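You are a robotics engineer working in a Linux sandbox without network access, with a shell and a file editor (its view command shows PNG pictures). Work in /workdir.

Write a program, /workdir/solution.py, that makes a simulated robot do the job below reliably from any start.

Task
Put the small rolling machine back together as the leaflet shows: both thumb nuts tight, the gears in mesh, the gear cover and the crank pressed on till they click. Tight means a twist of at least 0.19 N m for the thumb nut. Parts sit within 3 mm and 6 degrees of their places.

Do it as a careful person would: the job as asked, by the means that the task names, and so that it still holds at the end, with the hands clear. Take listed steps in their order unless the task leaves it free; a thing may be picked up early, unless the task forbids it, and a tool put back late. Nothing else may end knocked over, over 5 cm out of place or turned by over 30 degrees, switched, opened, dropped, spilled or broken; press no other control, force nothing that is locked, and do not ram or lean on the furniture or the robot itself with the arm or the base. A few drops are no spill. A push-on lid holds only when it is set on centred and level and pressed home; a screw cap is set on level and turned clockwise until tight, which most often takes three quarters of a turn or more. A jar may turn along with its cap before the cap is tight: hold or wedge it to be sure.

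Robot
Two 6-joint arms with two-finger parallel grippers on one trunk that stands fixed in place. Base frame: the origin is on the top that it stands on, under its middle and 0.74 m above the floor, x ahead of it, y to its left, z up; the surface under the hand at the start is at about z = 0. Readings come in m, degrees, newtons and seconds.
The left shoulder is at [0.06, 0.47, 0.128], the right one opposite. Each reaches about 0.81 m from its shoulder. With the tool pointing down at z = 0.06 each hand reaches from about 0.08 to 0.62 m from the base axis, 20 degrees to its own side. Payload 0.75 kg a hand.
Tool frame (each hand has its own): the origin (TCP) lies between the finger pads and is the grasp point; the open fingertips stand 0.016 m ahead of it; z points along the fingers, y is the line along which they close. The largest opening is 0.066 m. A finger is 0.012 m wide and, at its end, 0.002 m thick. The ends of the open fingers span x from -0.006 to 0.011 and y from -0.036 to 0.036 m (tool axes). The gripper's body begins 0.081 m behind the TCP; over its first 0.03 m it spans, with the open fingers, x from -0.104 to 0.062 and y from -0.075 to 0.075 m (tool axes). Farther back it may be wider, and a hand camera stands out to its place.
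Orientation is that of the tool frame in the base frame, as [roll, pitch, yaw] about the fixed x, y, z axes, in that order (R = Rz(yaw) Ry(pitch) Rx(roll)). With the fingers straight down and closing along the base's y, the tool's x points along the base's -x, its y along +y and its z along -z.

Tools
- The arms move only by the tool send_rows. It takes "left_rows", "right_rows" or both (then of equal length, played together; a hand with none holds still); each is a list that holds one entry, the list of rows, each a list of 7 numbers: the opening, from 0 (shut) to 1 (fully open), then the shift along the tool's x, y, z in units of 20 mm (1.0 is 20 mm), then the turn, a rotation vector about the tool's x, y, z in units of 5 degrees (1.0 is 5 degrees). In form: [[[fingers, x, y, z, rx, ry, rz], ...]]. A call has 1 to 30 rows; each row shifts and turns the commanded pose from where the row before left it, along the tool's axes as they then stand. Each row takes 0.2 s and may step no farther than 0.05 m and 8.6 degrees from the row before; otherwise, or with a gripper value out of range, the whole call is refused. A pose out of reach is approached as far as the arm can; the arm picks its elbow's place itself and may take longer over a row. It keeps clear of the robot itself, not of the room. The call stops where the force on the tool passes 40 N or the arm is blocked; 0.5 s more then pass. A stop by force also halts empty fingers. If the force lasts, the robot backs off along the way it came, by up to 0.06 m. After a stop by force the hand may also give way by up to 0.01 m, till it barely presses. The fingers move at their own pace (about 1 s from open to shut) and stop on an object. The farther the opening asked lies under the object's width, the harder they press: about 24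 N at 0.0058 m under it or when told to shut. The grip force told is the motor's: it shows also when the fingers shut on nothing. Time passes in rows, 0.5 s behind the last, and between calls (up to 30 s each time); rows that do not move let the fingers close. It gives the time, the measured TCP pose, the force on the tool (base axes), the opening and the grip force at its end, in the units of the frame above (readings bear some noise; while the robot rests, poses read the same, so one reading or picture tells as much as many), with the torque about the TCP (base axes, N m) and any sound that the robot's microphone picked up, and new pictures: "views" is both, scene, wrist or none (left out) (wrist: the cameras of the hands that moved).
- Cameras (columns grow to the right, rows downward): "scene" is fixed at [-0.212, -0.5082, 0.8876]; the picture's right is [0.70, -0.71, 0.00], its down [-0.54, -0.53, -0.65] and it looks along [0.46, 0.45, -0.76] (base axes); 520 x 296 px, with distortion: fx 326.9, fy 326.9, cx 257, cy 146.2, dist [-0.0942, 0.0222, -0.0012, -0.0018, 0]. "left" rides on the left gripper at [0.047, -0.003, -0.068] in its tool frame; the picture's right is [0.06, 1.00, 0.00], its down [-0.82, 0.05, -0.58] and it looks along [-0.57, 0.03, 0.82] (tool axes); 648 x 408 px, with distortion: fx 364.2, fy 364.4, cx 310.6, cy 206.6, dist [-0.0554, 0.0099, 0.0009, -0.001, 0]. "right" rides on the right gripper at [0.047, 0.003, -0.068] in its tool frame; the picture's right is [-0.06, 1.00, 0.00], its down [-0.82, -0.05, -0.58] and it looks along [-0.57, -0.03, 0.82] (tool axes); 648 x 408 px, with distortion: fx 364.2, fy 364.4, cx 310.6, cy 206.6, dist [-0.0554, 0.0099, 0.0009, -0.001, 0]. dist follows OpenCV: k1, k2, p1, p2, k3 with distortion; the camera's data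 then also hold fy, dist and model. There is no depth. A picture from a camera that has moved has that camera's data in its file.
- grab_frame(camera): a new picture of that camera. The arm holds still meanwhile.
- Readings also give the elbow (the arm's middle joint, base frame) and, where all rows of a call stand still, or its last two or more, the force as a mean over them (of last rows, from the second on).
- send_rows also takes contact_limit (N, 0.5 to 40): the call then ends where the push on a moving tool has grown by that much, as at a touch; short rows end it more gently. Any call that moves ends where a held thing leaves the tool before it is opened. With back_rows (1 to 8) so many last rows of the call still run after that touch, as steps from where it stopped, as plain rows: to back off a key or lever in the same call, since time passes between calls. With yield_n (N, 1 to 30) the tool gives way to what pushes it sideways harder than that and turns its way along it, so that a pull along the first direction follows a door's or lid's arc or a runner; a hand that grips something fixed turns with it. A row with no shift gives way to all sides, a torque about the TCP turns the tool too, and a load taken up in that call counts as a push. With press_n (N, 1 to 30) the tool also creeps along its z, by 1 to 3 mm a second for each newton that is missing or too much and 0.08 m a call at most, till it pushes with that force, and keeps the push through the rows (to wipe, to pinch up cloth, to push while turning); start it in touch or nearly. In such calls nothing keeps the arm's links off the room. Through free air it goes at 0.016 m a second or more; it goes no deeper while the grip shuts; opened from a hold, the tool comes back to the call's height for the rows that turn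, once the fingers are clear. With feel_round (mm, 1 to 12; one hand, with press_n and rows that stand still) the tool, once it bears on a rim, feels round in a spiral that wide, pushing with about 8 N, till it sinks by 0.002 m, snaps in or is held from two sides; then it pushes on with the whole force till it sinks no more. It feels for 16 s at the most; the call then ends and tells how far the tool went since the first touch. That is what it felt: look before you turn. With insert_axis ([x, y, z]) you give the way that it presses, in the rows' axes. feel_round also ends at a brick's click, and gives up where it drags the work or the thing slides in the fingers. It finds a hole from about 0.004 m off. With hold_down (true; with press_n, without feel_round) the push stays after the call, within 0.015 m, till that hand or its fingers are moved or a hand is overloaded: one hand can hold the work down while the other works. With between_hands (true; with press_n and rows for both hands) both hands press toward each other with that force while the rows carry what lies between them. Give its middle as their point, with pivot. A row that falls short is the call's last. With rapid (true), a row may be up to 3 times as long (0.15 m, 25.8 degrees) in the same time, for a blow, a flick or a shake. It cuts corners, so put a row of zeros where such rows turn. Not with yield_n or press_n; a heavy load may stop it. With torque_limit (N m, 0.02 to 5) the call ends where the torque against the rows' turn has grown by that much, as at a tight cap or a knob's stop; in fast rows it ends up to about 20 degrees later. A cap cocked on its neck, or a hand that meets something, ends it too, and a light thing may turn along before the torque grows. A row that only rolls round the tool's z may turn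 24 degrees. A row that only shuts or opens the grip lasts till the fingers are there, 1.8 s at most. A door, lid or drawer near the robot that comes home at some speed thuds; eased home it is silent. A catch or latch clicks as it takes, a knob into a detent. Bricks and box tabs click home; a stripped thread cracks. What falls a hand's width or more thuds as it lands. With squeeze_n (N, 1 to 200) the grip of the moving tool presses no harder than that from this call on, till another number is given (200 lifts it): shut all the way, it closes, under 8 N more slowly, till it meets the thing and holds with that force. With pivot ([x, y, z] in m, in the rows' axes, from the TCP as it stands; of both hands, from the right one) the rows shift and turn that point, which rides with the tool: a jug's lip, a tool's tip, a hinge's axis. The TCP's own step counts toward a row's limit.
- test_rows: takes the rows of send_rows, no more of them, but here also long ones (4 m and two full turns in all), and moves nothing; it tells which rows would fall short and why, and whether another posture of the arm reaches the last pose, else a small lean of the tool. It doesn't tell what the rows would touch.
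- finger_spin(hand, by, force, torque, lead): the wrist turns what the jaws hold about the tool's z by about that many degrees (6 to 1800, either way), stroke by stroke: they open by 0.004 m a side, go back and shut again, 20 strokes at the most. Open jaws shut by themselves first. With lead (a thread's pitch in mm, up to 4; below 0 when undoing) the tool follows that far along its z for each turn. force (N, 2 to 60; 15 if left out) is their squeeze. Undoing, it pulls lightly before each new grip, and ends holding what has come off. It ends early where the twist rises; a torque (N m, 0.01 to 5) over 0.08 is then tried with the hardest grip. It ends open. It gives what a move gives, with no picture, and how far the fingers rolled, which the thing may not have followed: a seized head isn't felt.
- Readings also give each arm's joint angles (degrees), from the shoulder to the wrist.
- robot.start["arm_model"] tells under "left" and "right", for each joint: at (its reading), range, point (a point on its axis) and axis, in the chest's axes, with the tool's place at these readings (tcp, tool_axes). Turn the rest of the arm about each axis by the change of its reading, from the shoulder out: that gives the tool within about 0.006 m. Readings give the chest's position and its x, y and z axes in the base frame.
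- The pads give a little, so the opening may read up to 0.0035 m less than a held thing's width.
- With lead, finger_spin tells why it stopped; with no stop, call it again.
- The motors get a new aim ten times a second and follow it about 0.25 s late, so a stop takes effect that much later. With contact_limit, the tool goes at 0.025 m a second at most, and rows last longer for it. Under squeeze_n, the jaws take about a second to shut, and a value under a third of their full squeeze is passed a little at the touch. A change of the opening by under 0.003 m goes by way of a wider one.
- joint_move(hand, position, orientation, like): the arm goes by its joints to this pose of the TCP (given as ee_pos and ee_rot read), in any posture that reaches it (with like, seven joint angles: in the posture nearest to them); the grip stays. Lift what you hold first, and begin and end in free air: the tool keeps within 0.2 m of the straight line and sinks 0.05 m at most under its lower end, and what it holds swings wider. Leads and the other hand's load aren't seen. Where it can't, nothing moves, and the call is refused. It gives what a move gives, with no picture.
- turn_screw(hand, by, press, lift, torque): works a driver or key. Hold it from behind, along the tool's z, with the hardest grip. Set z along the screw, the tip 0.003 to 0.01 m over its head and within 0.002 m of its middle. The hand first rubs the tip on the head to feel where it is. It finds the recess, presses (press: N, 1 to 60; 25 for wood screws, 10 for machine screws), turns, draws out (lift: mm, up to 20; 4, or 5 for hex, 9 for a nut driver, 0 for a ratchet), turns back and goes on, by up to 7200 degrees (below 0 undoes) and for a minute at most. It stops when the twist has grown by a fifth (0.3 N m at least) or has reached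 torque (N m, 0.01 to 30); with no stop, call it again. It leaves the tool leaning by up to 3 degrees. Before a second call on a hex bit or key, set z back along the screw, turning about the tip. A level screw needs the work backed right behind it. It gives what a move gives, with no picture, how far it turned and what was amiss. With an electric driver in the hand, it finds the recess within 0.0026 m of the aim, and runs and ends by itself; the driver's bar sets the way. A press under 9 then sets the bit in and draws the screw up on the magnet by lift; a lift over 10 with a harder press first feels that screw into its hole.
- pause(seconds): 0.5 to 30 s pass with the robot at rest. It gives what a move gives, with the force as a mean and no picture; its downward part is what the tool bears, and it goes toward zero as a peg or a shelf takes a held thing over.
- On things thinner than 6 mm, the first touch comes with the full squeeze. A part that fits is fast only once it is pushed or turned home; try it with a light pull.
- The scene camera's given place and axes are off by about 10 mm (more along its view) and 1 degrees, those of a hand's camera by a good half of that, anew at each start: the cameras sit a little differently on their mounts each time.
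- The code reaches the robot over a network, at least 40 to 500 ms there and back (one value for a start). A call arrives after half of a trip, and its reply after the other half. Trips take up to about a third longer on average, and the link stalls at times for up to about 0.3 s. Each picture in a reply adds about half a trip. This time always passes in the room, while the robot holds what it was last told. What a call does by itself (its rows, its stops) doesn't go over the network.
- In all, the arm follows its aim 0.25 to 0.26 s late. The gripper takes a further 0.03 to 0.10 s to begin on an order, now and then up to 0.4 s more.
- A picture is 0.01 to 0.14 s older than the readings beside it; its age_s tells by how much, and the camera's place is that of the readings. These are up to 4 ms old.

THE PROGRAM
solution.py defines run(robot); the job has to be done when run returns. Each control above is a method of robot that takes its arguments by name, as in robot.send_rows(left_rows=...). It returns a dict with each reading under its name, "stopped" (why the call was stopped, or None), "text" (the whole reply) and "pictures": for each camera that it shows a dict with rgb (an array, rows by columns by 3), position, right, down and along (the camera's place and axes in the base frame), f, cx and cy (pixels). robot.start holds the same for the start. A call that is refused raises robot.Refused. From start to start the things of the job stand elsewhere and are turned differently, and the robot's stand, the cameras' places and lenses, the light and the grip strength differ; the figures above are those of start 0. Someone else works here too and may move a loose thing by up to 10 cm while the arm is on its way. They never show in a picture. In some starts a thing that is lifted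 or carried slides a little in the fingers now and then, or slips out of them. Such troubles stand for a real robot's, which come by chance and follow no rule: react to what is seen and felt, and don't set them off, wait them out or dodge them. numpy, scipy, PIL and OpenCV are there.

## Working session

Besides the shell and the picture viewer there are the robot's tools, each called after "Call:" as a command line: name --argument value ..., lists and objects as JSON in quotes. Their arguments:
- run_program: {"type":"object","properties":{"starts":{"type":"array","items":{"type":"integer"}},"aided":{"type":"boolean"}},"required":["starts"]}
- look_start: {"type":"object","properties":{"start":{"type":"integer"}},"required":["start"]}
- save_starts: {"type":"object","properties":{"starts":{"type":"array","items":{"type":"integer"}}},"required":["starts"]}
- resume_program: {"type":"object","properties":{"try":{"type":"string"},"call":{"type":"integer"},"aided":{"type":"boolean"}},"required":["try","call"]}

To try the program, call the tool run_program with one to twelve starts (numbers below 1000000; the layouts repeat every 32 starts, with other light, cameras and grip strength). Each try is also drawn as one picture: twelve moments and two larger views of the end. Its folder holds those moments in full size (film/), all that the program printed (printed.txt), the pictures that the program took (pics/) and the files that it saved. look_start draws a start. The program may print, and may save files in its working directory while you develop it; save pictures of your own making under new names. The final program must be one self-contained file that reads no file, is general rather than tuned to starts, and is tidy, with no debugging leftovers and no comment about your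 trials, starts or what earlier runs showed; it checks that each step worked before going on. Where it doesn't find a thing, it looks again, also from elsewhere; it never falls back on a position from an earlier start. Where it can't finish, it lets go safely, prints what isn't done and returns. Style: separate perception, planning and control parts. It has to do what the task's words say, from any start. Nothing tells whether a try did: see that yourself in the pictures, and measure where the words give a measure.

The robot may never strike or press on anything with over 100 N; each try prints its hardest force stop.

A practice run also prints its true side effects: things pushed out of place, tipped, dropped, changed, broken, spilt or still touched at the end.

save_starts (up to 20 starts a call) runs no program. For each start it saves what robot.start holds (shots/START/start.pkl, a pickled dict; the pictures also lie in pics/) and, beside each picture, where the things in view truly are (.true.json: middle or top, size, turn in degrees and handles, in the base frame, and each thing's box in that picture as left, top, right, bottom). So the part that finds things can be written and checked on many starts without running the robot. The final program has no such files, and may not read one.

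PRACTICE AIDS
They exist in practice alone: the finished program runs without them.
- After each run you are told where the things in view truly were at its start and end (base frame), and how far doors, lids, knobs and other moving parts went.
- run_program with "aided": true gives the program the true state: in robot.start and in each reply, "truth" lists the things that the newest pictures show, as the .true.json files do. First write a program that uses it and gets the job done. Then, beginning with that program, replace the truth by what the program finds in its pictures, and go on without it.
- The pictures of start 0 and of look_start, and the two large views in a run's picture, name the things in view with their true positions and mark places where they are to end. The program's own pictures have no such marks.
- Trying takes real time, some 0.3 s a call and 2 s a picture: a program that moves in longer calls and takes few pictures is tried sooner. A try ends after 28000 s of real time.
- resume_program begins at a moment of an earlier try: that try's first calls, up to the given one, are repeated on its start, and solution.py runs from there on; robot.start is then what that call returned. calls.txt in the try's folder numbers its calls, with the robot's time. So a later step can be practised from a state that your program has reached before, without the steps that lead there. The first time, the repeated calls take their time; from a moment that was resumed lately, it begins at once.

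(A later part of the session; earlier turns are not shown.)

```bash
cd /workdir && cat src/a_base.py src/b_shapes.py src/c_kit.py
```

```text
"""Put the small rolling machine together.

The file has four parts: geometry and the models of robot and kit, perception,
planning, and control with the steps of the leaflet.  Lengths are in metres,
angles in radians, and poses are 4 x 4 matrices.
"""
import itertools
from dataclasses import dataclass
from functools import cached_property, lru_cache

import cv2
import numpy as np
from scipy.spatial.transform import Rotation

MM = 1e-3
DEG = np.pi / 180
X, Y, Z = np.eye(3)


class Trouble(Exception):
    """A step did not work out."""


# ---------------------------------------------------------------------------
# Geometry
# ---------------------------------------------------------------------------

def rot(vector):
    return cv2.Rodrigues(np.asarray(vector, float))[0]


def rotvec(R):
    return Rotation.from_matrix(R).as_rotvec()


def pose(R=np.eye(3), p=(0, 0, 0)):
    T = np.eye(4)
    T[:3, :3] = R
    T[:3, 3] = p
    return T


def shift(x=0.0, y=0.0, z=0.0):
    return pose(p=(x, y, z))


def upright(p, yaw=0.0):
    return pose(rot(yaw * Z), p)


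def twist(x):
    return pose(rot(x[3:6]), x[:3])


def untwist(T):
    return np.r_[T[:3, 3], rotvec(T[:3, :3])]


def inv(T):
    return pose(T[:3, :3].T, -T[:3, :3].T @ T[:3, 3])


def apply(T, points):
    return np.asarray(points) @ T[:3, :3].T + T[:3, 3]


def norm(v):
    return np.linalg.norm(v, axis=-1)


def unit(v):
    return v / (norm(v)[..., None] + 1e-12)


def wrap(angle, period=2 * np.pi):
    return (angle + period / 2) % period - period / 2


def yaw_of(T):
    return np.arctan2(T[1, 0] - T[0, 1], T[0, 0] + T[1, 1])


def lean_of(T):
    return np.arccos(np.clip(T[2, 2], -1, 1))


def yaw_to(v):
    return np.arctan2(v[1], v[0])


def blend(A, B, t):
    """The pose a fraction t of the way from A to B."""
    R = A[:3, :3] @ rot(t * rotvec(A[:3, :3].T @ B[:3, :3]))
    return pose(R, A[:3, 3] + t * (B[:3, 3] - A[:3, 3]))


def sigmas(*values):
    """Three lengths in mm and three angles in degrees, as a twist."""
    return np.array(values, float) * np.repeat([MM, DEG], 3)


# ---------------------------------------------------------------------------
# The arm's kinematics
# ---------------------------------------------------------------------------

class Chain:
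    """One arm: the pose that its joints read, and the pose that it truly has."""

    ELBOW = np.array([0.0594, 0.0, 0.3])
    FOREARM = 0.3
    HAND = 0.1995
    LOW = np.array([-150, -70, 24, -120, 12, -168]) * DEG
    HIGH = np.array([150, 66, 168, 120, 121, 168]) * DEG

    def __init__(self, side, shoulder):
        self.sign = 1 if side == "left" else -1
        self.shoulder = np.array(shoulder, float)
        self.offsets = np.zeros(6)
        self.sag = np.zeros(3)

    def links(self, q):
        """The tool's pose, and the axis of each joint with a point on it."""
        s = self.sign
        waist = rot(-s * q[0] * Z)
        upper = waist @ rot(q[1] * Y)
        fore = upper @ rot(q[2] * Y)
        roll = fore @ rot(-s * q[3] * Z)
        hand = roll @ rot(q[4] * Y) @ rot(-s * q[5] * Z)
        elbow = self.shoulder + upper @ self.ELBOW
        wrist = elbow + self.FOREARM * fore[:, 2]
        axes = np.array([-s * Z, waist[:, 1], waist[:, 1], -s * fore[:, 2], roll[:, 1], -s * hand[:, 2]])
        points = np.array([self.shoulder, self.shoulder, elbow, wrist, wrist, wrist])
        return pose(hand, wrist + self.HAND * hand[:, 2]), axes, points

    def forward(self, q):
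        return self.links(q)[0]

    def inverse(self, T):
        """Joints for a pose, elbow up and wrist bent down; None beyond the arm's length."""
        s = self.sign
        w = T[:3, 3] - self.HAND * T[:3, 2] - self.shoulder
        upper, far = norm(self.ELBOW), norm(w)
        if not 0.05 < far < upper + self.FOREARM:
            return None
        knee = np.arctan2(self.ELBOW[0], self.ELBOW[2])
        inner = np.arccos((upper ** 2 + far ** 2 - self.FOREARM ** 2) / (2 * upper * far))
        bend = np.arccos((far ** 2 - upper ** 2 - self.FOREARM ** 2) / (2 * upper * self.FOREARM))
        heading = np.arctan2(w[1], w[0])
        lift = np.arctan2(norm(w[:2]), w[2]) - inner - knee
        M = (rot(heading * Z) @ rot((lift + bend + knee) * Y)).T @ T[:3, :3]
        return np.array([-s * heading, lift, bend + knee, -s * np.arctan2(M[1, 2], M[0, 2]),
                         np.arccos(np.clip(M[2, 2], -1, 1)), -s * np.arctan2(M[2, 1], -M[2, 0])])

    def jacobian(self, q, point=None):
        T, axes, points = self.links(q)
        point = T[:3, 3] if point is None else point
        return np.vstack([np.cross(axes, point - points).T, axes.T])

    @staticmethod
    def levers(q):
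        """How far out the upper arm, the forearm and the hand point."""
        upper, fore = np.sin(q[1] + 0.2), np.sin(q[1] + q[2])
        return upper, fore, fore * np.cos(q[4]) + np.cos(q[1] + q[2]) * np.sin(q[4]) * np.cos(q[3])

    def slack(self, q, offsets=None, sag=None):
        """How far each joint truly stands from its reading."""
        slack = np.array(self.offsets if offsets is None else offsets)
        sag = self.sag if sag is None else sag
        upper, fore, hand = self.levers(q)
        slack[[1, 2, 4]] += sag * [upper + 0.6 * fore, fore - 1, hand]
        return slack

    def true_pose(self, q):
        return self.forward(q + self.slack(q))

    def joints_for(self, T):
        """The readings at which the tool truly has this pose; None if out of reach."""
        true = self.inverse(T)
        if true is None:
            return None
        q = true - self.slack(true - self.offsets)
        return q if np.all(q > self.LOW) and np.all(q < self.HIGH) else None


# ---------------------------------------------------------------------------
# Shapes: what a thing looks like, and the room that it takes
# ---------------------------------------------------------------------------

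class Shape:
    """Edges for the camera and solids for hiding and collisions; built in mm.

    An edge's sign is 1 where it is darker on its inner side, -1 where it is
    brighter there, and 0 where that depends on the background.
    """

    def __init__(self, name, pitch=1.5):
        self.name, self.pitch = name, pitch
        self.points, self.tangents, self.signs = np.zeros((0, 3)), np.zeros((0, 3)), np.zeros(0)
        self.flanks, self.cylinders, self.boxes = [], [], []

    def _add(self, points, tangents, sign):
        self.points = np.vstack([self.points, points * MM])
        self.tangents = np.vstack([self.tangents, tangents])
        self.signs = np.r_[self.signs, np.broadcast_to(sign, len(points))]
        return self

    def line(self, a, b, sign=0, pitch=None):
        a, b = np.array(a, float), np.array(b, float)
        n = max(1, int(norm(b - a) / (pitch or self.pitch)) - 1)
        t = np.arange(1, n + 1)[:, None] / (n + 1)
        return self._add(a + t * (b - a), np.tile(unit(b - a), (n, 1)), sign)

    def frame(self, hx, hy, z, x=0, sign=0, pitch=None):
        corners = [(x - hx, -hy, z), (x + hx, -hy, z), (x + hx, hy, z), (x - hx, hy, z)]
        for a, b in zip(corners, corners[1:] + corners[:1]):
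            self.line(a, b, sign, pitch)
        return self

    def ring(self, r, z, x=0, sign=0):
        a = np.linspace(0, 2 * np.pi, max(16, int(2 * np.pi * r / self.pitch)), endpoint=False)
        c, s = np.cos(a), np.sin(a)
        return self._add(np.c_[x + r * c, r * s, z + 0 * a], np.c_[-s, c, 0 * a], sign)

    def flank(self, r, z0, z1, x=0, pitch=None):
        """The two lines along which a cylinder stands out from its background."""
        n = max(2, int((z1 - z0) / (pitch or self.pitch)))
        self.flanks.append((x * MM, r * MM, (z0 + (np.arange(n) + 0.5) * (z1 - z0) / n) * MM))
        return self

    def cylinder(self, r, z0, z1, x=0):
        self.cylinders.append(np.array([x, r, z0, z1]) * MM)
        return self

    def box(self, hx, hy, z0, z1, x=0, y=0):
        self.boxes.append(np.array([[x - hx, y - hy, z0], [x + hx, y + hy, z1]]) * MM)
        return self

    def join(self, other, x, z, edges=True):
        """Take in another shape that stands at x and z."""
        offset = np.array([x, 0, z]) * MM
        self.cylinders += [c + offset[[0, 1, 2, 2]] for c in other.cylinders]
        self.boxes += [b + offset for b in other.boxes]
        if edges:
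            self.flanks += [(fx + offset[0], r, heights + offset[2]) for fx, r, heights in other.flanks]
            self._add((other.points + offset) / MM, other.tangents, other.signs)
        return self

    def edges(self, eye):
        """Points, tangents and signs of the edges as seen from a place in the shape's frame."""
        points, tangents, signs = [self.points], [self.tangents], [self.signs]
        for x, r, heights in self.flanks:
            to_eye = eye[:2] - [x, 0]
            if norm(to_eye) < 1.3 * r:
                continue
            for side in (-1, 1):
                a = np.arctan2(to_eye[1], to_eye[0]) + side * np.arccos(r / norm(to_eye))
                points.append(np.c_[x + r * np.cos(a) + 0 * heights, r * np.sin(a) + 0 * heights, heights])
                tangents.append(np.tile(Z, (len(heights), 1)))
                signs.append(0 * heights)
        return np.vstack(points), np.vstack(tangents), np.concatenate(signs)

    def hides(self, points, eye, grow):
        """Which points the solids, grown by so much, hide from the eye."""
        ray = eye - points
        ray[np.abs(ray) < 1e-9] = 1e-9
        hidden = np.zeros(len(points), bool)
        for low, high in self.boxes:
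            t0, t1 = (low - grow - points) / ray, (high + grow - points) / ray
            enter, leave = np.minimum(t0, t1).max(1), np.maximum(t0, t1).min(1)
            hidden |= np.maximum(enter, 0) < np.minimum(leave, 1)
        for x, r, z0, z1 in self.cylinders:
            p, d = points[:, :2] - [x, 0], ray[:, :2]
            dd = (d * d).sum(1)
            middle = -(p * d).sum(1) / dd
            half = np.sqrt(np.maximum(middle ** 2 - ((p * p).sum(1) - (r + grow) ** 2) / dd, 0))
            t0, t1 = (z0 - grow - points[:, 2]) / ray[:, 2], (z1 + grow - points[:, 2]) / ray[:, 2]
            enter = np.maximum(middle - half, np.minimum(t0, t1))
            leave = np.minimum(middle + half, np.maximum(t0, t1))
            hidden |= np.maximum(enter, 0) < np.minimum(leave, 1)
        return hidden

    def distance(self, points):
        """How far points are from the solids; below 0 inside."""
        gaps = []
        if self.boxes:
            low, high = np.array(self.boxes).transpose(1, 0, 2)[:, :, None]
            gaps.append(np.maximum(low - points, points - high))
        for x, r, z0, z1 in self.cylinders:
            side = np.hypot(points[:, 0] - x, points[:, 1]) - r
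            gaps.append(np.c_[side, np.minimum(side, 0), np.maximum(z0 - points[:, 2], points[:, 2] - z1)][None])
        gaps = np.concatenate(gaps)
        outside = np.maximum(gaps, 0)
        return (np.sqrt(np.einsum("snk,snk->sn", outside, outside)) + np.minimum(gaps.max(2), 0)).min(0)

    @cached_property
    def corners(self):
        points = [np.array(list(itertools.product(*box.T))) for box in self.boxes]
        a = np.arange(8) * np.pi / 4
        points += [np.c_[x + r * np.cos(a), r * np.sin(a), z + 0 * a] for x, r, *ends in self.cylinders for z in ends]
        return np.vstack(points)

    @cached_property
    def skin(self):
        """Points all over the solids."""
        def steps(a, b, pitch):
            return np.linspace(a, b, int((b - a) / pitch) + 2)
        points = []
        for low, high in self.boxes:
            pitch = max(6 * MM, norm(high - low) / 18)
            grid = np.array(list(itertools.product(*(steps(a, b, pitch) for a, b in zip(low, high)))))
            points.append(grid[np.any(np.isclose(grid, low) | np.isclose(grid, high), 1)])
        for x, r, z0, z1 in self.cylinders:
            pitch = max(6 * MM, r / 2)
            a, z = (v.ravel() for v in np.meshgrid(steps(0, 2 * np.pi, pitch / r)[1:], steps(z0, z1, pitch)))
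            points += [np.c_[x + r * np.cos(a), r * np.sin(a), z], [[x, 0, z1]]]
        return np.vstack(points)


@dataclass(eq=False)
class Thing:
    shape: Shape
    pose: np.ndarray


@lru_cache(None)
def hand_shape(gap):
    """The room that a hand takes with its fingers so many mm apart, in the tool's frame."""
    shape = Shape("hand")
    slices = [(16, 12, -2, 9.5, 3.5), (12, 8, -4, 10.5, 5.3), (8, 0, -7, 12, 8.7), (0, -10, -11, 14, 13),
              (-10, -22, -15, 17, 19), (-22, -36, -21, 30, 32), (-36, -81, -35, 40, 45)]
    for front, back, x0, x1, thick in slices:
        inner = max(0.0, (16 - front) * 0.1)
        for side in (-1, 1):
            shape.box((x1 - x0) / 2, (thick - inner) / 2, back, front, (x0 + x1) / 2, side * (gap + thick + inner) / 2)
    shape.box(26, 25, -100, -57, 53).box(86, 78, -114, -78, -21).box(88, 48, -165, -114, -22)
    return shape


def finger_shape(opening):
    """The outlines that the fingers show to their own camera, in the tool's frame."""
    shape = Shape("fingers", 1.2)
    for side in (1, -1):
        def at(x, y, z):
            return x, side * (y + opening / MM / 2), z
        shape.line(at(-1.2, 0, 16), at(6.5, 0, 16), -side, 1.0)
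        shape.line(at(-1.2, 0, 16), at(-25.5, 6.7, -50.3), side, 2.2)
        shape.line(at(8.92, 2.13, 15), at(12.0, 8.87, -0.4), -side, 1.0)
    return shape


# The kit, in mm.  Each part has its origin in its lowest face and z up; the
# machine's frame is that of the housing, with x toward the long roller.
DECK, ROD_TOP, PLATE_SEAT = 26, 156, 136
ROD_X, SLOT_X, ROLLER_X = 54, 32, 13
STUB, BARREL_TOP = 11, 120.5
TOOTH = 36 * DEG


def housing_shape():
    shape = Shape("end housing", 2.0).frame(66, 33, DECK, pitch=4).box(66, 33, 0, DECK)
    shape.ring(6.45, DECK, ROLLER_X, 1).ring(4.4, DECK, -ROLLER_X, 1)
    for side in (-1, 1):
        shape.frame(3.4, 10.45, DECK, side * SLOT_X, 1, 3).cylinder(3, DECK, ROD_TOP, side * ROD_X)
        shape.flank(2.95, DECK + 8, 138, side * ROD_X, 5).ring(2.5, ROD_TOP, side * ROD_X)
    return shape


def roller_shape(name, length):
    shape = Shape(name).cylinder(4, 0, length - 1.5).cylinder(12.5, STUB + 0.5, BARREL_TOP - 0.5)
    shape.ring(12.05, BARREL_TOP).ring(12.5, STUB + 0.5).flank(12.5, STUB + 3, BARREL_TOP - 2, pitch=4)
    return shape.ring(2.5, length).flank(4, BARREL_TOP + 2, length - 2, pitch=2)


def wiper_shape():
    shape = Shape("blue wiper").box(2.55, 10.05, 0, 120).frame(2.55, 10.05, 120).frame(2.55, 10.05, 0)
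    for x, y in itertools.product((-2.55, 2.55), (-10.05, 10.05)):
        shape.line((x, y, 0), (x, y, 120), pitch=4)
    return shape


def plate_shape():
    shape = Shape("side plate").box(66, 27, 0, 6).frame(66, 27, 6, pitch=3.5)
    for side in (-1, 1):
        shape.ring(7.4, 6, side * ROLLER_X).ring(3.6, 6, side * ROD_X)
    return shape


def gear_shape():
    shape = Shape("brass gear", 1.1).ring(4.4, 10, sign=1).cylinder(14.5, 0, 10)
    for k, side in itertools.product(range(10), (-1, 1)):
        a, b, c = np.array([[9.7, side * 1.7, 10], [12.5, side * 1.62, 10], [15, side * 0.8, 10]]) @ rot(-k * TOOTH * Z)
        shape.line(a, b, pitch=0.9).line(b, c, pitch=0.8)
    return shape


def cover_shape():
    shape = Shape("gear cover", 1.3).box(34, 21, 0, 26).frame(34, 21, 26, pitch=2.5)
    return shape.ring(4.8, 26, ROLLER_X, 1).ring(4.8, 26, -ROLLER_X, 1)


def crank_shape():
    shape = Shape("crank", 1.3).cylinder(8.7, 0, 17.9).ring(8.78, 17.9).flank(8.78, 4, 17)
    shape.cylinder(8.7, 4, 35, 65.4).ring(8.7, 34.4, 65.4).flank(8.77, 7, 33, 65.4, 2).box(32, 6.6, 0, 4, 40)
    return shape.line((8, 6.7, 4), (58, 6.7, 4), pitch=2).line((8, -6.7, 4), (58, -6.7, 4), pitch=2)


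HOUSING, WIPER, PLATE = housing_shape(), wiper_shape(), plate_shape()
GEAR, COVER, CRANK = gear_shape(), cover_shape(), crank_shape()
LONG_ROLLER, SHORT_ROLLER = roller_shape("long roller", 168), roller_shape("short roller", 152)
TUBE = Shape("spacer tube", 1.2).cylinder(6.4, 0, 110).ring(6.45, 110).ring(3.64, 110, sign=1).ring(6.5, 0)
TUBE.flank(6.5, 2, 108, pitch=4)
BUSH = Shape("nylon bush", 1.3).cylinder(10.4, 6.2, 14).cylinder(7, 0, 6.2).ring(10.43, 14).ring(10.43, 6.25)
BUSH.ring(4.35, 14, sign=1)
NUT = Shape("thumb nut", 1.3).cylinder(12.6, 7.4, 16.6).cylinder(7, 0, 7.4).ring(12.44, 17).ring(12.74, 7.4)
NUT.ring(3.54, 17, sign=1)

RACK = Shape("rack").box(90, 65, 0, 20)
MAST = Shape("mast").cylinder(48, 0, 110).cylinder(40, 110, 450, -25)
FOOT = Shape("foot of an arm").cylinder(105, 0, 22).cylinder(65, 22, 55)
ARM_LINK = Shape("link of an arm").cylinder(55, -30, 330)
ARM_HAND = Shape("other hand").box(105, 90, -215, -60, -15).box(45, 75, -60, 25)
LEAFLET = Shape("leaflet")
for rise in range(0, 265, 53):
    LEAFLET.box(12, 215, rise, rise + 53, 0.45 * (rise + 26))


@dataclass(frozen=True)
class Handling:
    """How a part is gripped and set in; lengths in mm."""
    width: float             # between the fingers
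    tips: float              # height of the fingertips on the part
    turns: tuple = ()        # the tool's yaws on the part; any if none is given
    period: float = 0        # turns of the part by this change nothing; 0 for a round one
    lift: float = 30         # straight up from where it waits


HALF_TURN = (0, np.pi)
HANDLING = {
    LONG_ROLLER: Handling(25, 97), SHORT_ROLLER: Handling(25, 97),
    WIPER: Handling(20, 96, HALF_TURN, np.pi), TUBE: Handling(12, 86, lift=36),
    PLATE: Handling(54, -5, HALF_TURN, np.pi), BUSH: Handling(20, 7.7), NUT: Handling(24, 7.5),
    GEAR: Handling(28.5, 2.3, tuple(np.arange(10) * TOOTH), TOOTH),
    COVER: Handling(42, 9, HALF_TURN, np.pi), CRANK: Handling(16.8, 4, HALF_TURN, 2 * np.pi),
}


@dataclass(frozen=True)
class Step:
    """Where a part goes in the machine; lengths in mm."""
    shape: Shape
    x: float
    seat: float              # height of its foot in the end
    mouth: float             # height of its foot where it first has to find its way in
    start: float             # height of its foot from which it comes straight down


STEPS = [
    Step(LONG_ROLLER, ROLLER_X, DECK - STUB, DECK, DECK), Step(SHORT_ROLLER, -ROLLER_X, DECK - STUB, DECK, DECK),
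    Step(WIPER, SLOT_X, 14, DECK, DECK), Step(WIPER, -SLOT_X, 14, DECK, DECK),
    Step(TUBE, ROD_X, DECK, ROD_TOP, ROD_TOP), Step(TUBE, -ROD_X, DECK, ROD_TOP, ROD_TOP),
    Step(PLATE, 0, PLATE_SEAT, ROD_TOP, 183),
    Step(BUSH, ROLLER_X, PLATE_SEAT, 183, 183), Step(BUSH, -ROLLER_X, PLATE_SEAT, 167, 167),
    Step(NUT, ROD_X, 142, ROD_TOP, ROD_TOP), Step(NUT, -ROD_X, 142, ROD_TOP, ROD_TOP),
    Step(GEAR, ROLLER_X, 150, 183, 183), Step(GEAR, -ROLLER_X, 150, 167, 167),
    Step(COVER, 0, 142, 160, 183), Step(CRANK, ROLLER_X, 170, 183, 183),
]


@lru_cache(None)
def machine_shape(done):
    """The machine after so many steps."""
    shape = Shape("machine").join(HOUSING, 0, 0, done < 7)
    for step in STEPS[:done]:
        shape.join(step.shape, step.x, step.seat, done >= 7 and step.shape not in (GEAR, WIPER, TUBE))
    if done >= 7:
        for side in (-1, 1):
            shape.ring(2.5, ROD_TOP, side * ROD_X).flank(2.9, 143, ROD_TOP - 1, side * ROD_X, 2)
    return shape
```

```bash
cd /workdir && cat src/d_vision.py src/g_plan.py
```

```text
# ---------------------------------------------------------------------------
# Perception: fitting a shape to a picture
# ---------------------------------------------------------------------------

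LINEAR = ((np.arange(256) / 255) ** 2.2).astype(np.float32)


def sample(image, pixels):
    pixels = np.ascontiguousarray(pixels, np.float32)
    return cv2.remap(image, pixels, None, cv2.INTER_LINEAR, borderMode=cv2.BORDER_REPLICATE)


class Picture:
    """A picture in linear light with its lens, and where the camera stood."""

    def __init__(self, data):
        self.rgb = np.asarray(data["rgb"], np.uint8)
        light = cv2.GaussianBlur(LINEAR[self.rgb], (0, 0), 0.6)
        self.light = light * np.float32(0.25 / max(np.percentile(light[::4, ::4, 1], 65), 0.01))
        self.size = np.array(self.rgb.shape[1::-1])
        self.focal = np.array([data["f"], data.get("fy", data["f"])])
        self.centre = np.array([data["cx"], data["cy"]])
        self.lens = np.array(data.get("dist", np.zeros(5)), float)
        u, _, v = np.linalg.svd(np.c_[data["right"], data["down"], data["along"]])
        self.pose = pose(u @ v, data["position"])
        self.free = np.zeros(self.rgb.shape[:2], np.float32)
        self.free[3:-3, 3:-3] = 1
        self.joints = None
        self._maps = {}

    def project(self, points):
        """Pixels of points in the camera's frame."""
        depth = np.maximum(points[..., 2], 0.004)
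        x, y = points[..., 0] / depth, points[..., 1] / depth
        r = np.minimum(x * x + y * y, 2)
        k1, k2, p1, p2, k3 = self.lens
        bent = np.stack([x * k + 2 * p1 * x * y + p2 * (r + 2 * x * x),
                         y * k + 2 * p2 * x * y + p1 * (r + 2 * y * y)], -1)
        return bent * self.focal + self.centre

    def pixels(self, points):
        """Pixels of points in the base frame."""
        return self.project(apply(inv(self.pose), points))

    def shows(self, points):
        return sample(self.free, self.pixels(np.atleast_2d(points))[None])[0] > 0.99

    def mask_fingers(self, mount, opening):
        outline = np.array([[30, 70, -36], [30, 14, -36], [15.9, 17.4, -20], [8.9, 2.1, 15.5], [8.7, 0, 16],
                            [-1.2, 0, 16], [-25.5, 6.7, -50.3]]) * MM + opening / 2 * Y
        covered = np.zeros(self.free.shape, np.uint8)
        for side in (1, -1):
            pixels = self.project(apply(inv(mount), outline * [1, side, 1]))
            border = self.centre[0] + side * 2000
            polygon = np.vstack([pixels, [[pixels[-1, 0], 900], [border, 900], [border, pixels[0, 1]]]])
            cv2.fillPoly(covered, [np.clip(polygon, -3000, 3000).astype(np.int32)], 1)
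        self.free[cv2.dilate(covered, np.ones((7, 7), np.uint8)) > 0] = 0

    def edge_map(self, blur):
        """Smoothed edge directions: two channels regardless of sign, two with it."""
        if 0 not in self._maps:
            tone = np.sqrt(self.light) * 255
            gx, gy = cv2.Sobel(tone, -1, 1, 0) / 4, cv2.Sobel(tone, -1, 0, 1) / 4
            energy = (gx * gx + gy * gy).sum(2)
            scale = self.free / (energy + 20.0 ** 2)
            signed = self.free / np.sqrt(3 * (energy + 40.0 ** 2))
            self._maps[0] = np.dstack([(gx * gx - gy * gy).sum(2) * scale, 2 * (gx * gy).sum(2) * scale,
                                       gx.sum(2) * signed, gy.sum(2) * signed])
        if blur not in self._maps:
            self._maps[blur] = cv2.GaussianBlur(self._maps[0], (0, 0), blur) * np.float32(np.hypot(1, blur / 1.5))
        return self._maps[blur]

    def find_edges(self, pixels, normals, signs, reach):
        """How far along its normal each pixel is from the likeliest edge, and that edge's strength."""
        half = np.ceil(reach.max()) + 2
        steps = np.arange(-half - 1, half + 1.1, 0.5)
        along = normals[:, ::-1] * [1, -1]
        line = pixels[:, None] + steps[None, :, None] * normals[:, None]
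        light = sum(sample(self.light, line + k * along[:, None]) for k in (-1, 0, 1)) / 3
        tone = np.sqrt(light) * 255
        change, steps = tone[:, 4:] - tone[:, :-4], steps[2:-2]
        strength = norm(change) * (change.sum(2) * signs[:, None] >= 0)
        peaks = np.zeros_like(strength)
        peaks[:, 1:-1] = strength[:, 1:-1] * (strength[:, 1:-1] >= np.maximum(strength[:, :-2], strength[:, 2:]))
        liking = np.minimum(peaks, 50 + 0.1 * peaks) * np.exp(-(steps / reach[:, None]) ** 2)
        liking *= np.abs(steps) <= reach[:, None] + 0.25
        rows, best = np.arange(len(pixels)), liking.argmax(1)
        slope = norm(light[:, 4:] - light[:, :-4])
        near = np.clip(best[:, None] + np.arange(-2, 3), 1, len(steps) - 2)
        top = near[rows, slope[rows[:, None], near].argmax(1)]
        a, b, c = slope[rows, top - 1], slope[rows, top], slope[rows, top + 1]
        offset = steps[top] + 0.5 * np.clip(0.5 * (a - c) / np.minimum(a - 2 * b + c, -1e-9), -1, 1)
        return offset, peaks[rows, best] * (liking[rows, best] > 0)


@dataclass
class Fit:
    pose: np.ndarray        # of the thing, in the base frame
    information: np.ndarray  # what the edges tell of a twist in the thing's frame
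    spread: np.ndarray      # root of the twist's covariance afterwards
    support: float          # share of the edge points in view that lie on an edge
    count: int              # edge points in view


def spread_about(pivot, *values):
    """Root of a twist's covariance: so many mm along, and degrees about, axes through a pivot."""
    T = pivot if np.ndim(pivot) == 2 else pose(p=pivot)
    R, p = T[:3, :3], T[:3, 3]
    return np.block([[R, np.cross(p, R.T).T], [np.zeros((3, 3)), R]]) * sigmas(*values)


def visible_edges(picture, shape, T, others):
    eye = picture.pose[:3, 3]
    own_eye = apply(inv(T), eye)
    points, tangents, signs = shape.edges(own_eye)
    seen = ~shape.hides(points, own_eye, -0.35 * MM)
    for other, place in others:
        seen &= ~other.hides(apply(inv(place) @ T, points), apply(inv(place), eye), 0.6 * MM)
    return points[seen], tangents[seen], signs[seen]


def linearise(picture, T, points, tangents):
    """Pixels, edge normals, and how a twist of the thing moves each pixel along its normal."""
    to_camera = inv(picture.pose) @ T
    pixels = picture.project(apply(to_camera, points))
    moves = np.stack([picture.project(apply(to_camera, points + 1e-5 * e)) - pixels for e in (X, Y, Z)], 1) / 1e-5
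    along = unit(np.einsum("nk,nkc->nc", tangents, moves))
    normals = along[:, ::-1] * [-1, 1]
    slopes = np.einsum("nkc,nc->nk", moves, normals)
    return pixels, normals, np.hstack([slopes, np.cross(points, slopes)])


def search(picture, shape, T, spread, others):
    """The best pose within the spread, by annealing a cloud of poses on the edge map."""
    rng = np.random.default_rng(0)
    points, tangents, signs = visible_edges(picture, shape, T, others)
    near = norm((picture.pixels(apply(T, points)) - picture.centre) / picture.size) < 0.8
    chosen = rng.permutation(np.flatnonzero(near))[:220]
    if len(chosen) < 8:
        return np.zeros(spread.shape[1])
    points, tangents, signs = points[chosen], tangents[chosen], signs[chosen]
    _, normals, J = linearise(picture, T, points, tangents)
    J = J @ spread
    wobble = np.sqrt(np.mean((J * J).sum(1)))
    if wobble < 0.7:
        return np.zeros(spread.shape[1])
    nx, ny = normals.T
    plain = signs == 0
    wanted = np.c_[(nx * nx - ny * ny) * plain, 2 * nx * ny * plain, nx * signs, ny * signs].astype(np.float32)
    to_camera = inv(picture.pose) @ T

    def scores(cloud, blur):
        twists = cloud @ spread.T
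        R = (to_camera[:3, :3] @ Rotation.from_rotvec(twists[:, 3:]).as_matrix()).astype(np.float32)
        moved = points.astype(np.float32) @ R.transpose(0, 2, 1)
        moved += apply(to_camera, twists[:, :3])[:, None].astype(np.float32)
        found = np.einsum("snc,nc->sn", sample(picture.edge_map(blur), picture.project(moved)), wanted)
        return np.minimum(found, 0.9).mean(1) - 0.003 * (cloud * cloud).sum(1)

    blurs = [b for b in (8, 4, 2) if b < wobble / 2] + [1, 1]
    cloud = rng.normal(size=(3000 if wobble > 4 else 800, spread.shape[1])) * 1.2
    cloud[0] = 0
    for blur in blurs:
        root = np.linalg.cholesky(np.linalg.inv(np.eye(J.shape[1]) + J.T @ J / len(J) / (0.6 * blur) ** 2))
        for keep in (40, 15):
            elite = cloud[np.argsort(-scores(cloud, blur))[:keep]]
            cloud = np.vstack([elite, np.repeat(elite, 400 // keep, 0)])
            cloud[keep:] += rng.normal(size=cloud[keep:].shape) @ root.T * rng.uniform(0.2, 1, (len(cloud) - keep, 1))
    return cloud[np.argmax(scores(cloud, 1))]


def locate(picture, shape, guess, spread, others=()):
    """Fit a shape to a picture, from a guess of its pose and the spread of that guess."""
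    k = spread.shape[1]
    z = search(picture, shape, guess, spread, others)
    for reach in (3.0, 2.0, 1.5, 1.5):
        T = guess @ twist(spread @ z)
        points, tangents, signs = visible_edges(picture, shape, T, others)
        seen = picture.shows(apply(T, points)) if len(points) else np.zeros(0, bool)
        if seen.sum() < 8:
            return Fit(guess, np.zeros((6, 6)), spread, 0.0, int(seen.sum()))
        pixels, normals, J = linearise(picture, T, points[seen], tangents[seen])
        offset, strength = picture.find_edges(pixels, normals, signs[seen], np.full(len(pixels), reach))
        trust = strength ** 2 / (strength ** 2 + 14.0 ** 2) / 0.45 ** 2
        A, step = J @ spread, np.zeros(k)
        for _ in range(5):
            miss = offset - A @ step
            weight = trust / (1 + (miss / (0.35 * reach)) ** 2) ** 2
            H = A.T @ (A * weight[:, None]) + np.eye(k)
            step = np.linalg.solve(H, A.T @ (weight * offset) - z)
        z = z + step
    support = np.mean((np.abs(miss) < 0.9) * np.minimum(strength / 16, 1))
    after = spread @ np.linalg.cholesky(np.linalg.inv(H))
    return Fit(guess @ twist(spread @ z), J.T @ (J * weight[:, None]), after, float(support), len(pixels))


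# ---------------------------------------------------------------------------
# Perception: calibrating a hand's camera and its arm
# ---------------------------------------------------------------------------

def fit_mount(shots, mount):
    """How the camera sits on the hand, from (picture, opening) pairs that show the fingers."""
    tool = inv(mount)
    spread = spread_about(mount, 5, 5, 7, 0.5, 0.5, 0.5)
    support = []
    for picture, opening in shots:
        picture.pose = np.eye(4)
        fit = locate(picture, finger_shape(opening), tool, spread)
        support.append(fit.support)
        if fit.support > 0.7:
            tool, spread = fit.pose, fit.spread
    if max(support) <= 0.7:
        raise Trouble("the hand's camera does not show its fingers")
    return inv(tool)


class Calibration:
    """Joint offsets, sag and camera mount of an arm, from views of one thing on the table."""

    PRIOR = np.r_[np.array([1.5, 0.35, 0.35, 3, 3, 4, 0.2, 0.2, 0.3]) * DEG,
                  sigmas(0.5, 0.15, 0.4, 0.1, 0.3, 0.2), sigmas(30, 30, 0.3, 0.02, 0.02, 10)]
    SCATTER = np.diag(sigmas(0.25, 0.25, 0.25, 0.06, 0.06, 0.06) ** 2)

    def __init__(self, chain, mount, landmark):
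        self.chain, self.first_mount, self.first_landmark = chain, mount, landmark
        self.x = np.r_[chain.offsets, chain.sag, np.zeros(12)]
        self.root = np.diag(self.PRIOR)
        self.views = []

    def mount(self, x=None):
        return twist((self.x if x is None else x)[9:15]) @ self.first_mount

    def landmark(self, x=None):
        return self.first_landmark @ twist((self.x if x is None else x)[15:])

    def seen_from(self, q, x):
        return inv(self.chain.forward(q + self.chain.slack(q, x[:6], x[6:9])) @ self.mount(x)) @ self.landmark(x)

    def miss(self, q, seen, x):
        D = inv(seen) @ self.seen_from(q, x)
        return np.r_[D[:3, 3], rotvec(D[:3, :3])]

    def slopes(self, q, seen):
        here = self.miss(q, seen, self.x)
        return np.array([self.miss(q, seen, self.x + e) - here for e in 1e-6 * np.eye(len(self.x))]).T / 1e-6

    def spread(self, q):
        """How far off the landmark may appear from these joints."""
        A = self.slopes(q, self.seen_from(q, self.x)) @ self.root
        return np.linalg.cholesky(2 * A @ A.T + 9 * self.SCATTER)

    def add(self, q, seen, information):
        covariance = np.linalg.inv(information + np.eye(6)) + self.SCATTER
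        self.views.append((q, seen, np.linalg.inv(np.linalg.cholesky(covariance))))
        for _ in range(4):
            H, b = np.diag(self.PRIOR ** -2), self.x / self.PRIOR ** 2
            for joints, found, whiten in self.views:
                r, A = whiten @ self.miss(joints, found, self.x), whiten @ self.slopes(joints, found)
                weight = 1 / (1 + r @ r / 30) if len(self.views) > 3 else 1
                H, b = H + weight * A.T @ A, b + weight * A.T @ r
            self.x = self.x - np.linalg.solve(H, b)
        self.root = np.linalg.cholesky(np.linalg.inv(H))
        self.chain.offsets, self.chain.sag = self.x[:6], self.x[6:9]


# ---------------------------------------------------------------------------
# Planning: free room, routes and views
# ---------------------------------------------------------------------------

DOWN = np.diag([-1.0, 1.0, -1.0])


def tool_frame(p, yaw, tilt=0.0):
    """A tool with level closing line; a tilt above 0 swings its camera up and its tips away from it."""
    return pose(rot(yaw * Z) @ DOWN @ rot(-tilt * Y), p)


class Space:
    """The room that is free for an arm with a given opening and load."""

    def __init__(self, chain, things, opening, load=None, wall=0.57, floor=0.0):
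        self.chain, self.hand, self.load = chain, hand_shape(round(opening / MM)), load
        self.wall, self.floor = wall, floor
        self.points = np.vstack([apply(thing.pose, thing.shape.skin) for thing in things])
        self.tall = self.points[self.points[:, 2] > 0.06]

    def hand_gap(self, T):
        """The least distance of the hand and its load from the things."""
        local = apply(inv(T), self.points)
        local = local[np.einsum("nk,nk->n", local, local) < 0.24 ** 2]
        if not len(local):
            return 0.05
        near = local[np.all((local > [-0.135, -0.105, -0.19]) & (local < [0.105, 0.105, 0.045]), 1)]
        gap = self.hand.distance(near).min() if len(near) else 0.05
        if self.load:
            gap = min(gap, self.load.shape.distance(apply(inv(self.load.pose), local)).min())
        return min(gap, 0.025)

    def gap(self, q, table=True):
        """The least distance of arm, hand and load from things, wall and table."""
        T, axes, joints = self.chain.links(q + self.chain.slack(q))
        corners = apply(T, self.hand.corners)
        body = corners[self.hand.corners[:, 2] < -0.015]
        if self.load:
            corners = np.vstack([corners, apply(T @ self.load.pose, self.load.shape.corners)])
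        shoulder, _, elbow, wrist = joints[:4]
        crook = shoulder + rot(-0.195 * axes[1]) @ (elbow - shoulder)
        gaps = [self.hand_gap(T), (corners if table else body)[:, 2].min() - self.floor,
                self.wall - corners[:, 1].max(), self.wall - 0.02 - max(crook[1], wrist[1])]
        for a, b, radius in ((shoulder, crook, 0.035), (elbow, wrist, 0.035), (wrist, T[:3, 3] - 0.15 * T[:3, 2], 0.04)):
            t = np.clip((self.tall - a) @ (b - a) / norm(b - a) ** 2, 0, 1)
            gaps.append(norm(self.tall - a - t[:, None] * (b - a)).min() - radius)
        return min(gaps)

    def sweep_is_free(self, a, b, margin, ends):
        """Whether a move by the joints keeps the margin; near the route's ends less will do."""
        n = int(travel(a, b) / 0.02) + 2
        for i in np.argsort(np.arange(1, n + 1) * 0.618 % 1):
            q = a + (b - a) * (i + 1) / n
            wanted = min([margin] + [gap - MM + 0.08 * travel(q, end) for end, gap in ends])
            if self.gap(q) < wanted:
                return False
        return True

    def ways_out(self, q):
        """(cost, waypoints) of moves that lift the hand out from among the things."""
        T = self.chain.true_pose(q)
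        inward = unit((self.chain.shoulder - T[:3, 3]) * [1, 1, 0])
        first = self.chain.joints_for(shift(z=0.03) @ T)
        ways = [(0.0, [q])]
        for rise, back in itertools.product((0.03, 0.08, 0.14, 0.22), (0.0, 0.06, -0.06)):
            top = self.chain.joints_for(pose(p=rise * Z + back * inward) @ T)
            if top is not None and np.abs(top - q).max() < 80 * DEG:
                ways.append((rise + abs(back), [q, top] if first is None or rise < 0.05 else [q, first, top]))
        return ways

    def route(self, start, goal, margin=0.014):
        """Joint waypoints from start to goal: straight if that is free, else over or round the things."""
        ends = [(start, self.gap(start)), (goal, self.gap(goal))]
        known = {}

        def free(*path):
            for a, b in zip(path, path[1:]):
                key = (a.tobytes(), b.tobytes())
                if key not in known:
                    known[key] = self.sweep_is_free(a, b, margin, ends)
                if not known[key]:
                    return False
            return True

        outs, homes = self.ways_out(start), self.ways_out(goal)
        for (_, out), (_, home) in sorted(itertools.product(outs, homes), key=lambda p: p[0][0] + p[1][0])[:60]:
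            if free(*out) and free(*home) and free(out[-1], home[-1]):
                return (out + home[::-1])[1:]
        trees = [[way for _, way in ways if free(*way)] for ways in (outs, homes)]
        rng = np.random.default_rng(0)
        for n in range(900):
            grown, other = trees[n % 2], trees[1 - n % 2]
            q = grown[rng.integers(len(grown))][-1] + rng.normal(size=6) * rng.choice([3, 8, 20]) * DEG
            q = np.clip(q + rng.uniform(0, 0.4) * (other[0][0] - q), Chain.LOW, Chain.HIGH)
            way, back = (min(tree, key=lambda way: travel(way[-1], q)) for tree in (grown, other))
            if free(way[-1], q):
                grown.append(way + [q])
                if free(q, back[-1]):
                    path = (way + [q] + back[::-1])[::-1 if n % 2 else 1]
                    for i in range(len(path) - 2, 0, -1):
                        if free(path[i - 1], path[i + 1]):
                            del path[i]
                    return path[1:]
        return None


def travel(a, b):
    """About how far the hand's outermost points go between two sets of joints."""
    return np.abs(b - a) @ [0.45, 0.45, 0.4, 0.22, 0.22, 0.12]


def arm_things(chain, q):
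    """An arm that stands still, as obstacles for the other one."""
    T, _, (shoulder, _, elbow, wrist, *_) = chain.links(q + chain.slack(q))
    things = [Thing(ARM_HAND, T)]
    for a, b in ((shoulder, elbow), (elbow, wrist)):
        along = unit(b - a)
        across = unit(np.cross(along, [0.1, 0.2, 1.3]))
        things.append(Thing(ARM_LINK, pose(np.c_[across, np.cross(along, across), along], a)))
    return things


def strain(q):
    """A cost that grows as joints near their limits and the wrist twists."""
    room = np.minimum(q - Chain.LOW, Chain.HIGH - q)
    return np.sum(np.maximum(0, 1 - room / (12 * DEG)) ** 2) + 0.15 * q[3] ** 2 + 0.05 * q[5] ** 2


def view_joints(space, mount, target, distance, bearing, slant, roll=0.0, high=14 * DEG):
    """Joints that show a target so far above the picture's middle, from a bearing and a slant off the vertical."""
    towards = -np.array([np.sin(slant) * np.cos(bearing), np.sin(slant) * np.sin(bearing), np.cos(slant)])
    heading = yaw_to(target - distance * towards - space.chain.shoulder) + roll
    ahead = np.array([np.cos(heading), np.sin(heading), 0])
    right = unit(np.cross(ahead, towards))
    R = np.c_[right, np.cross(towards, right), towards] @ rot(-high * X)
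    return space.chain.joints_for(pose(R, target - distance * towards) @ inv(mount))
```

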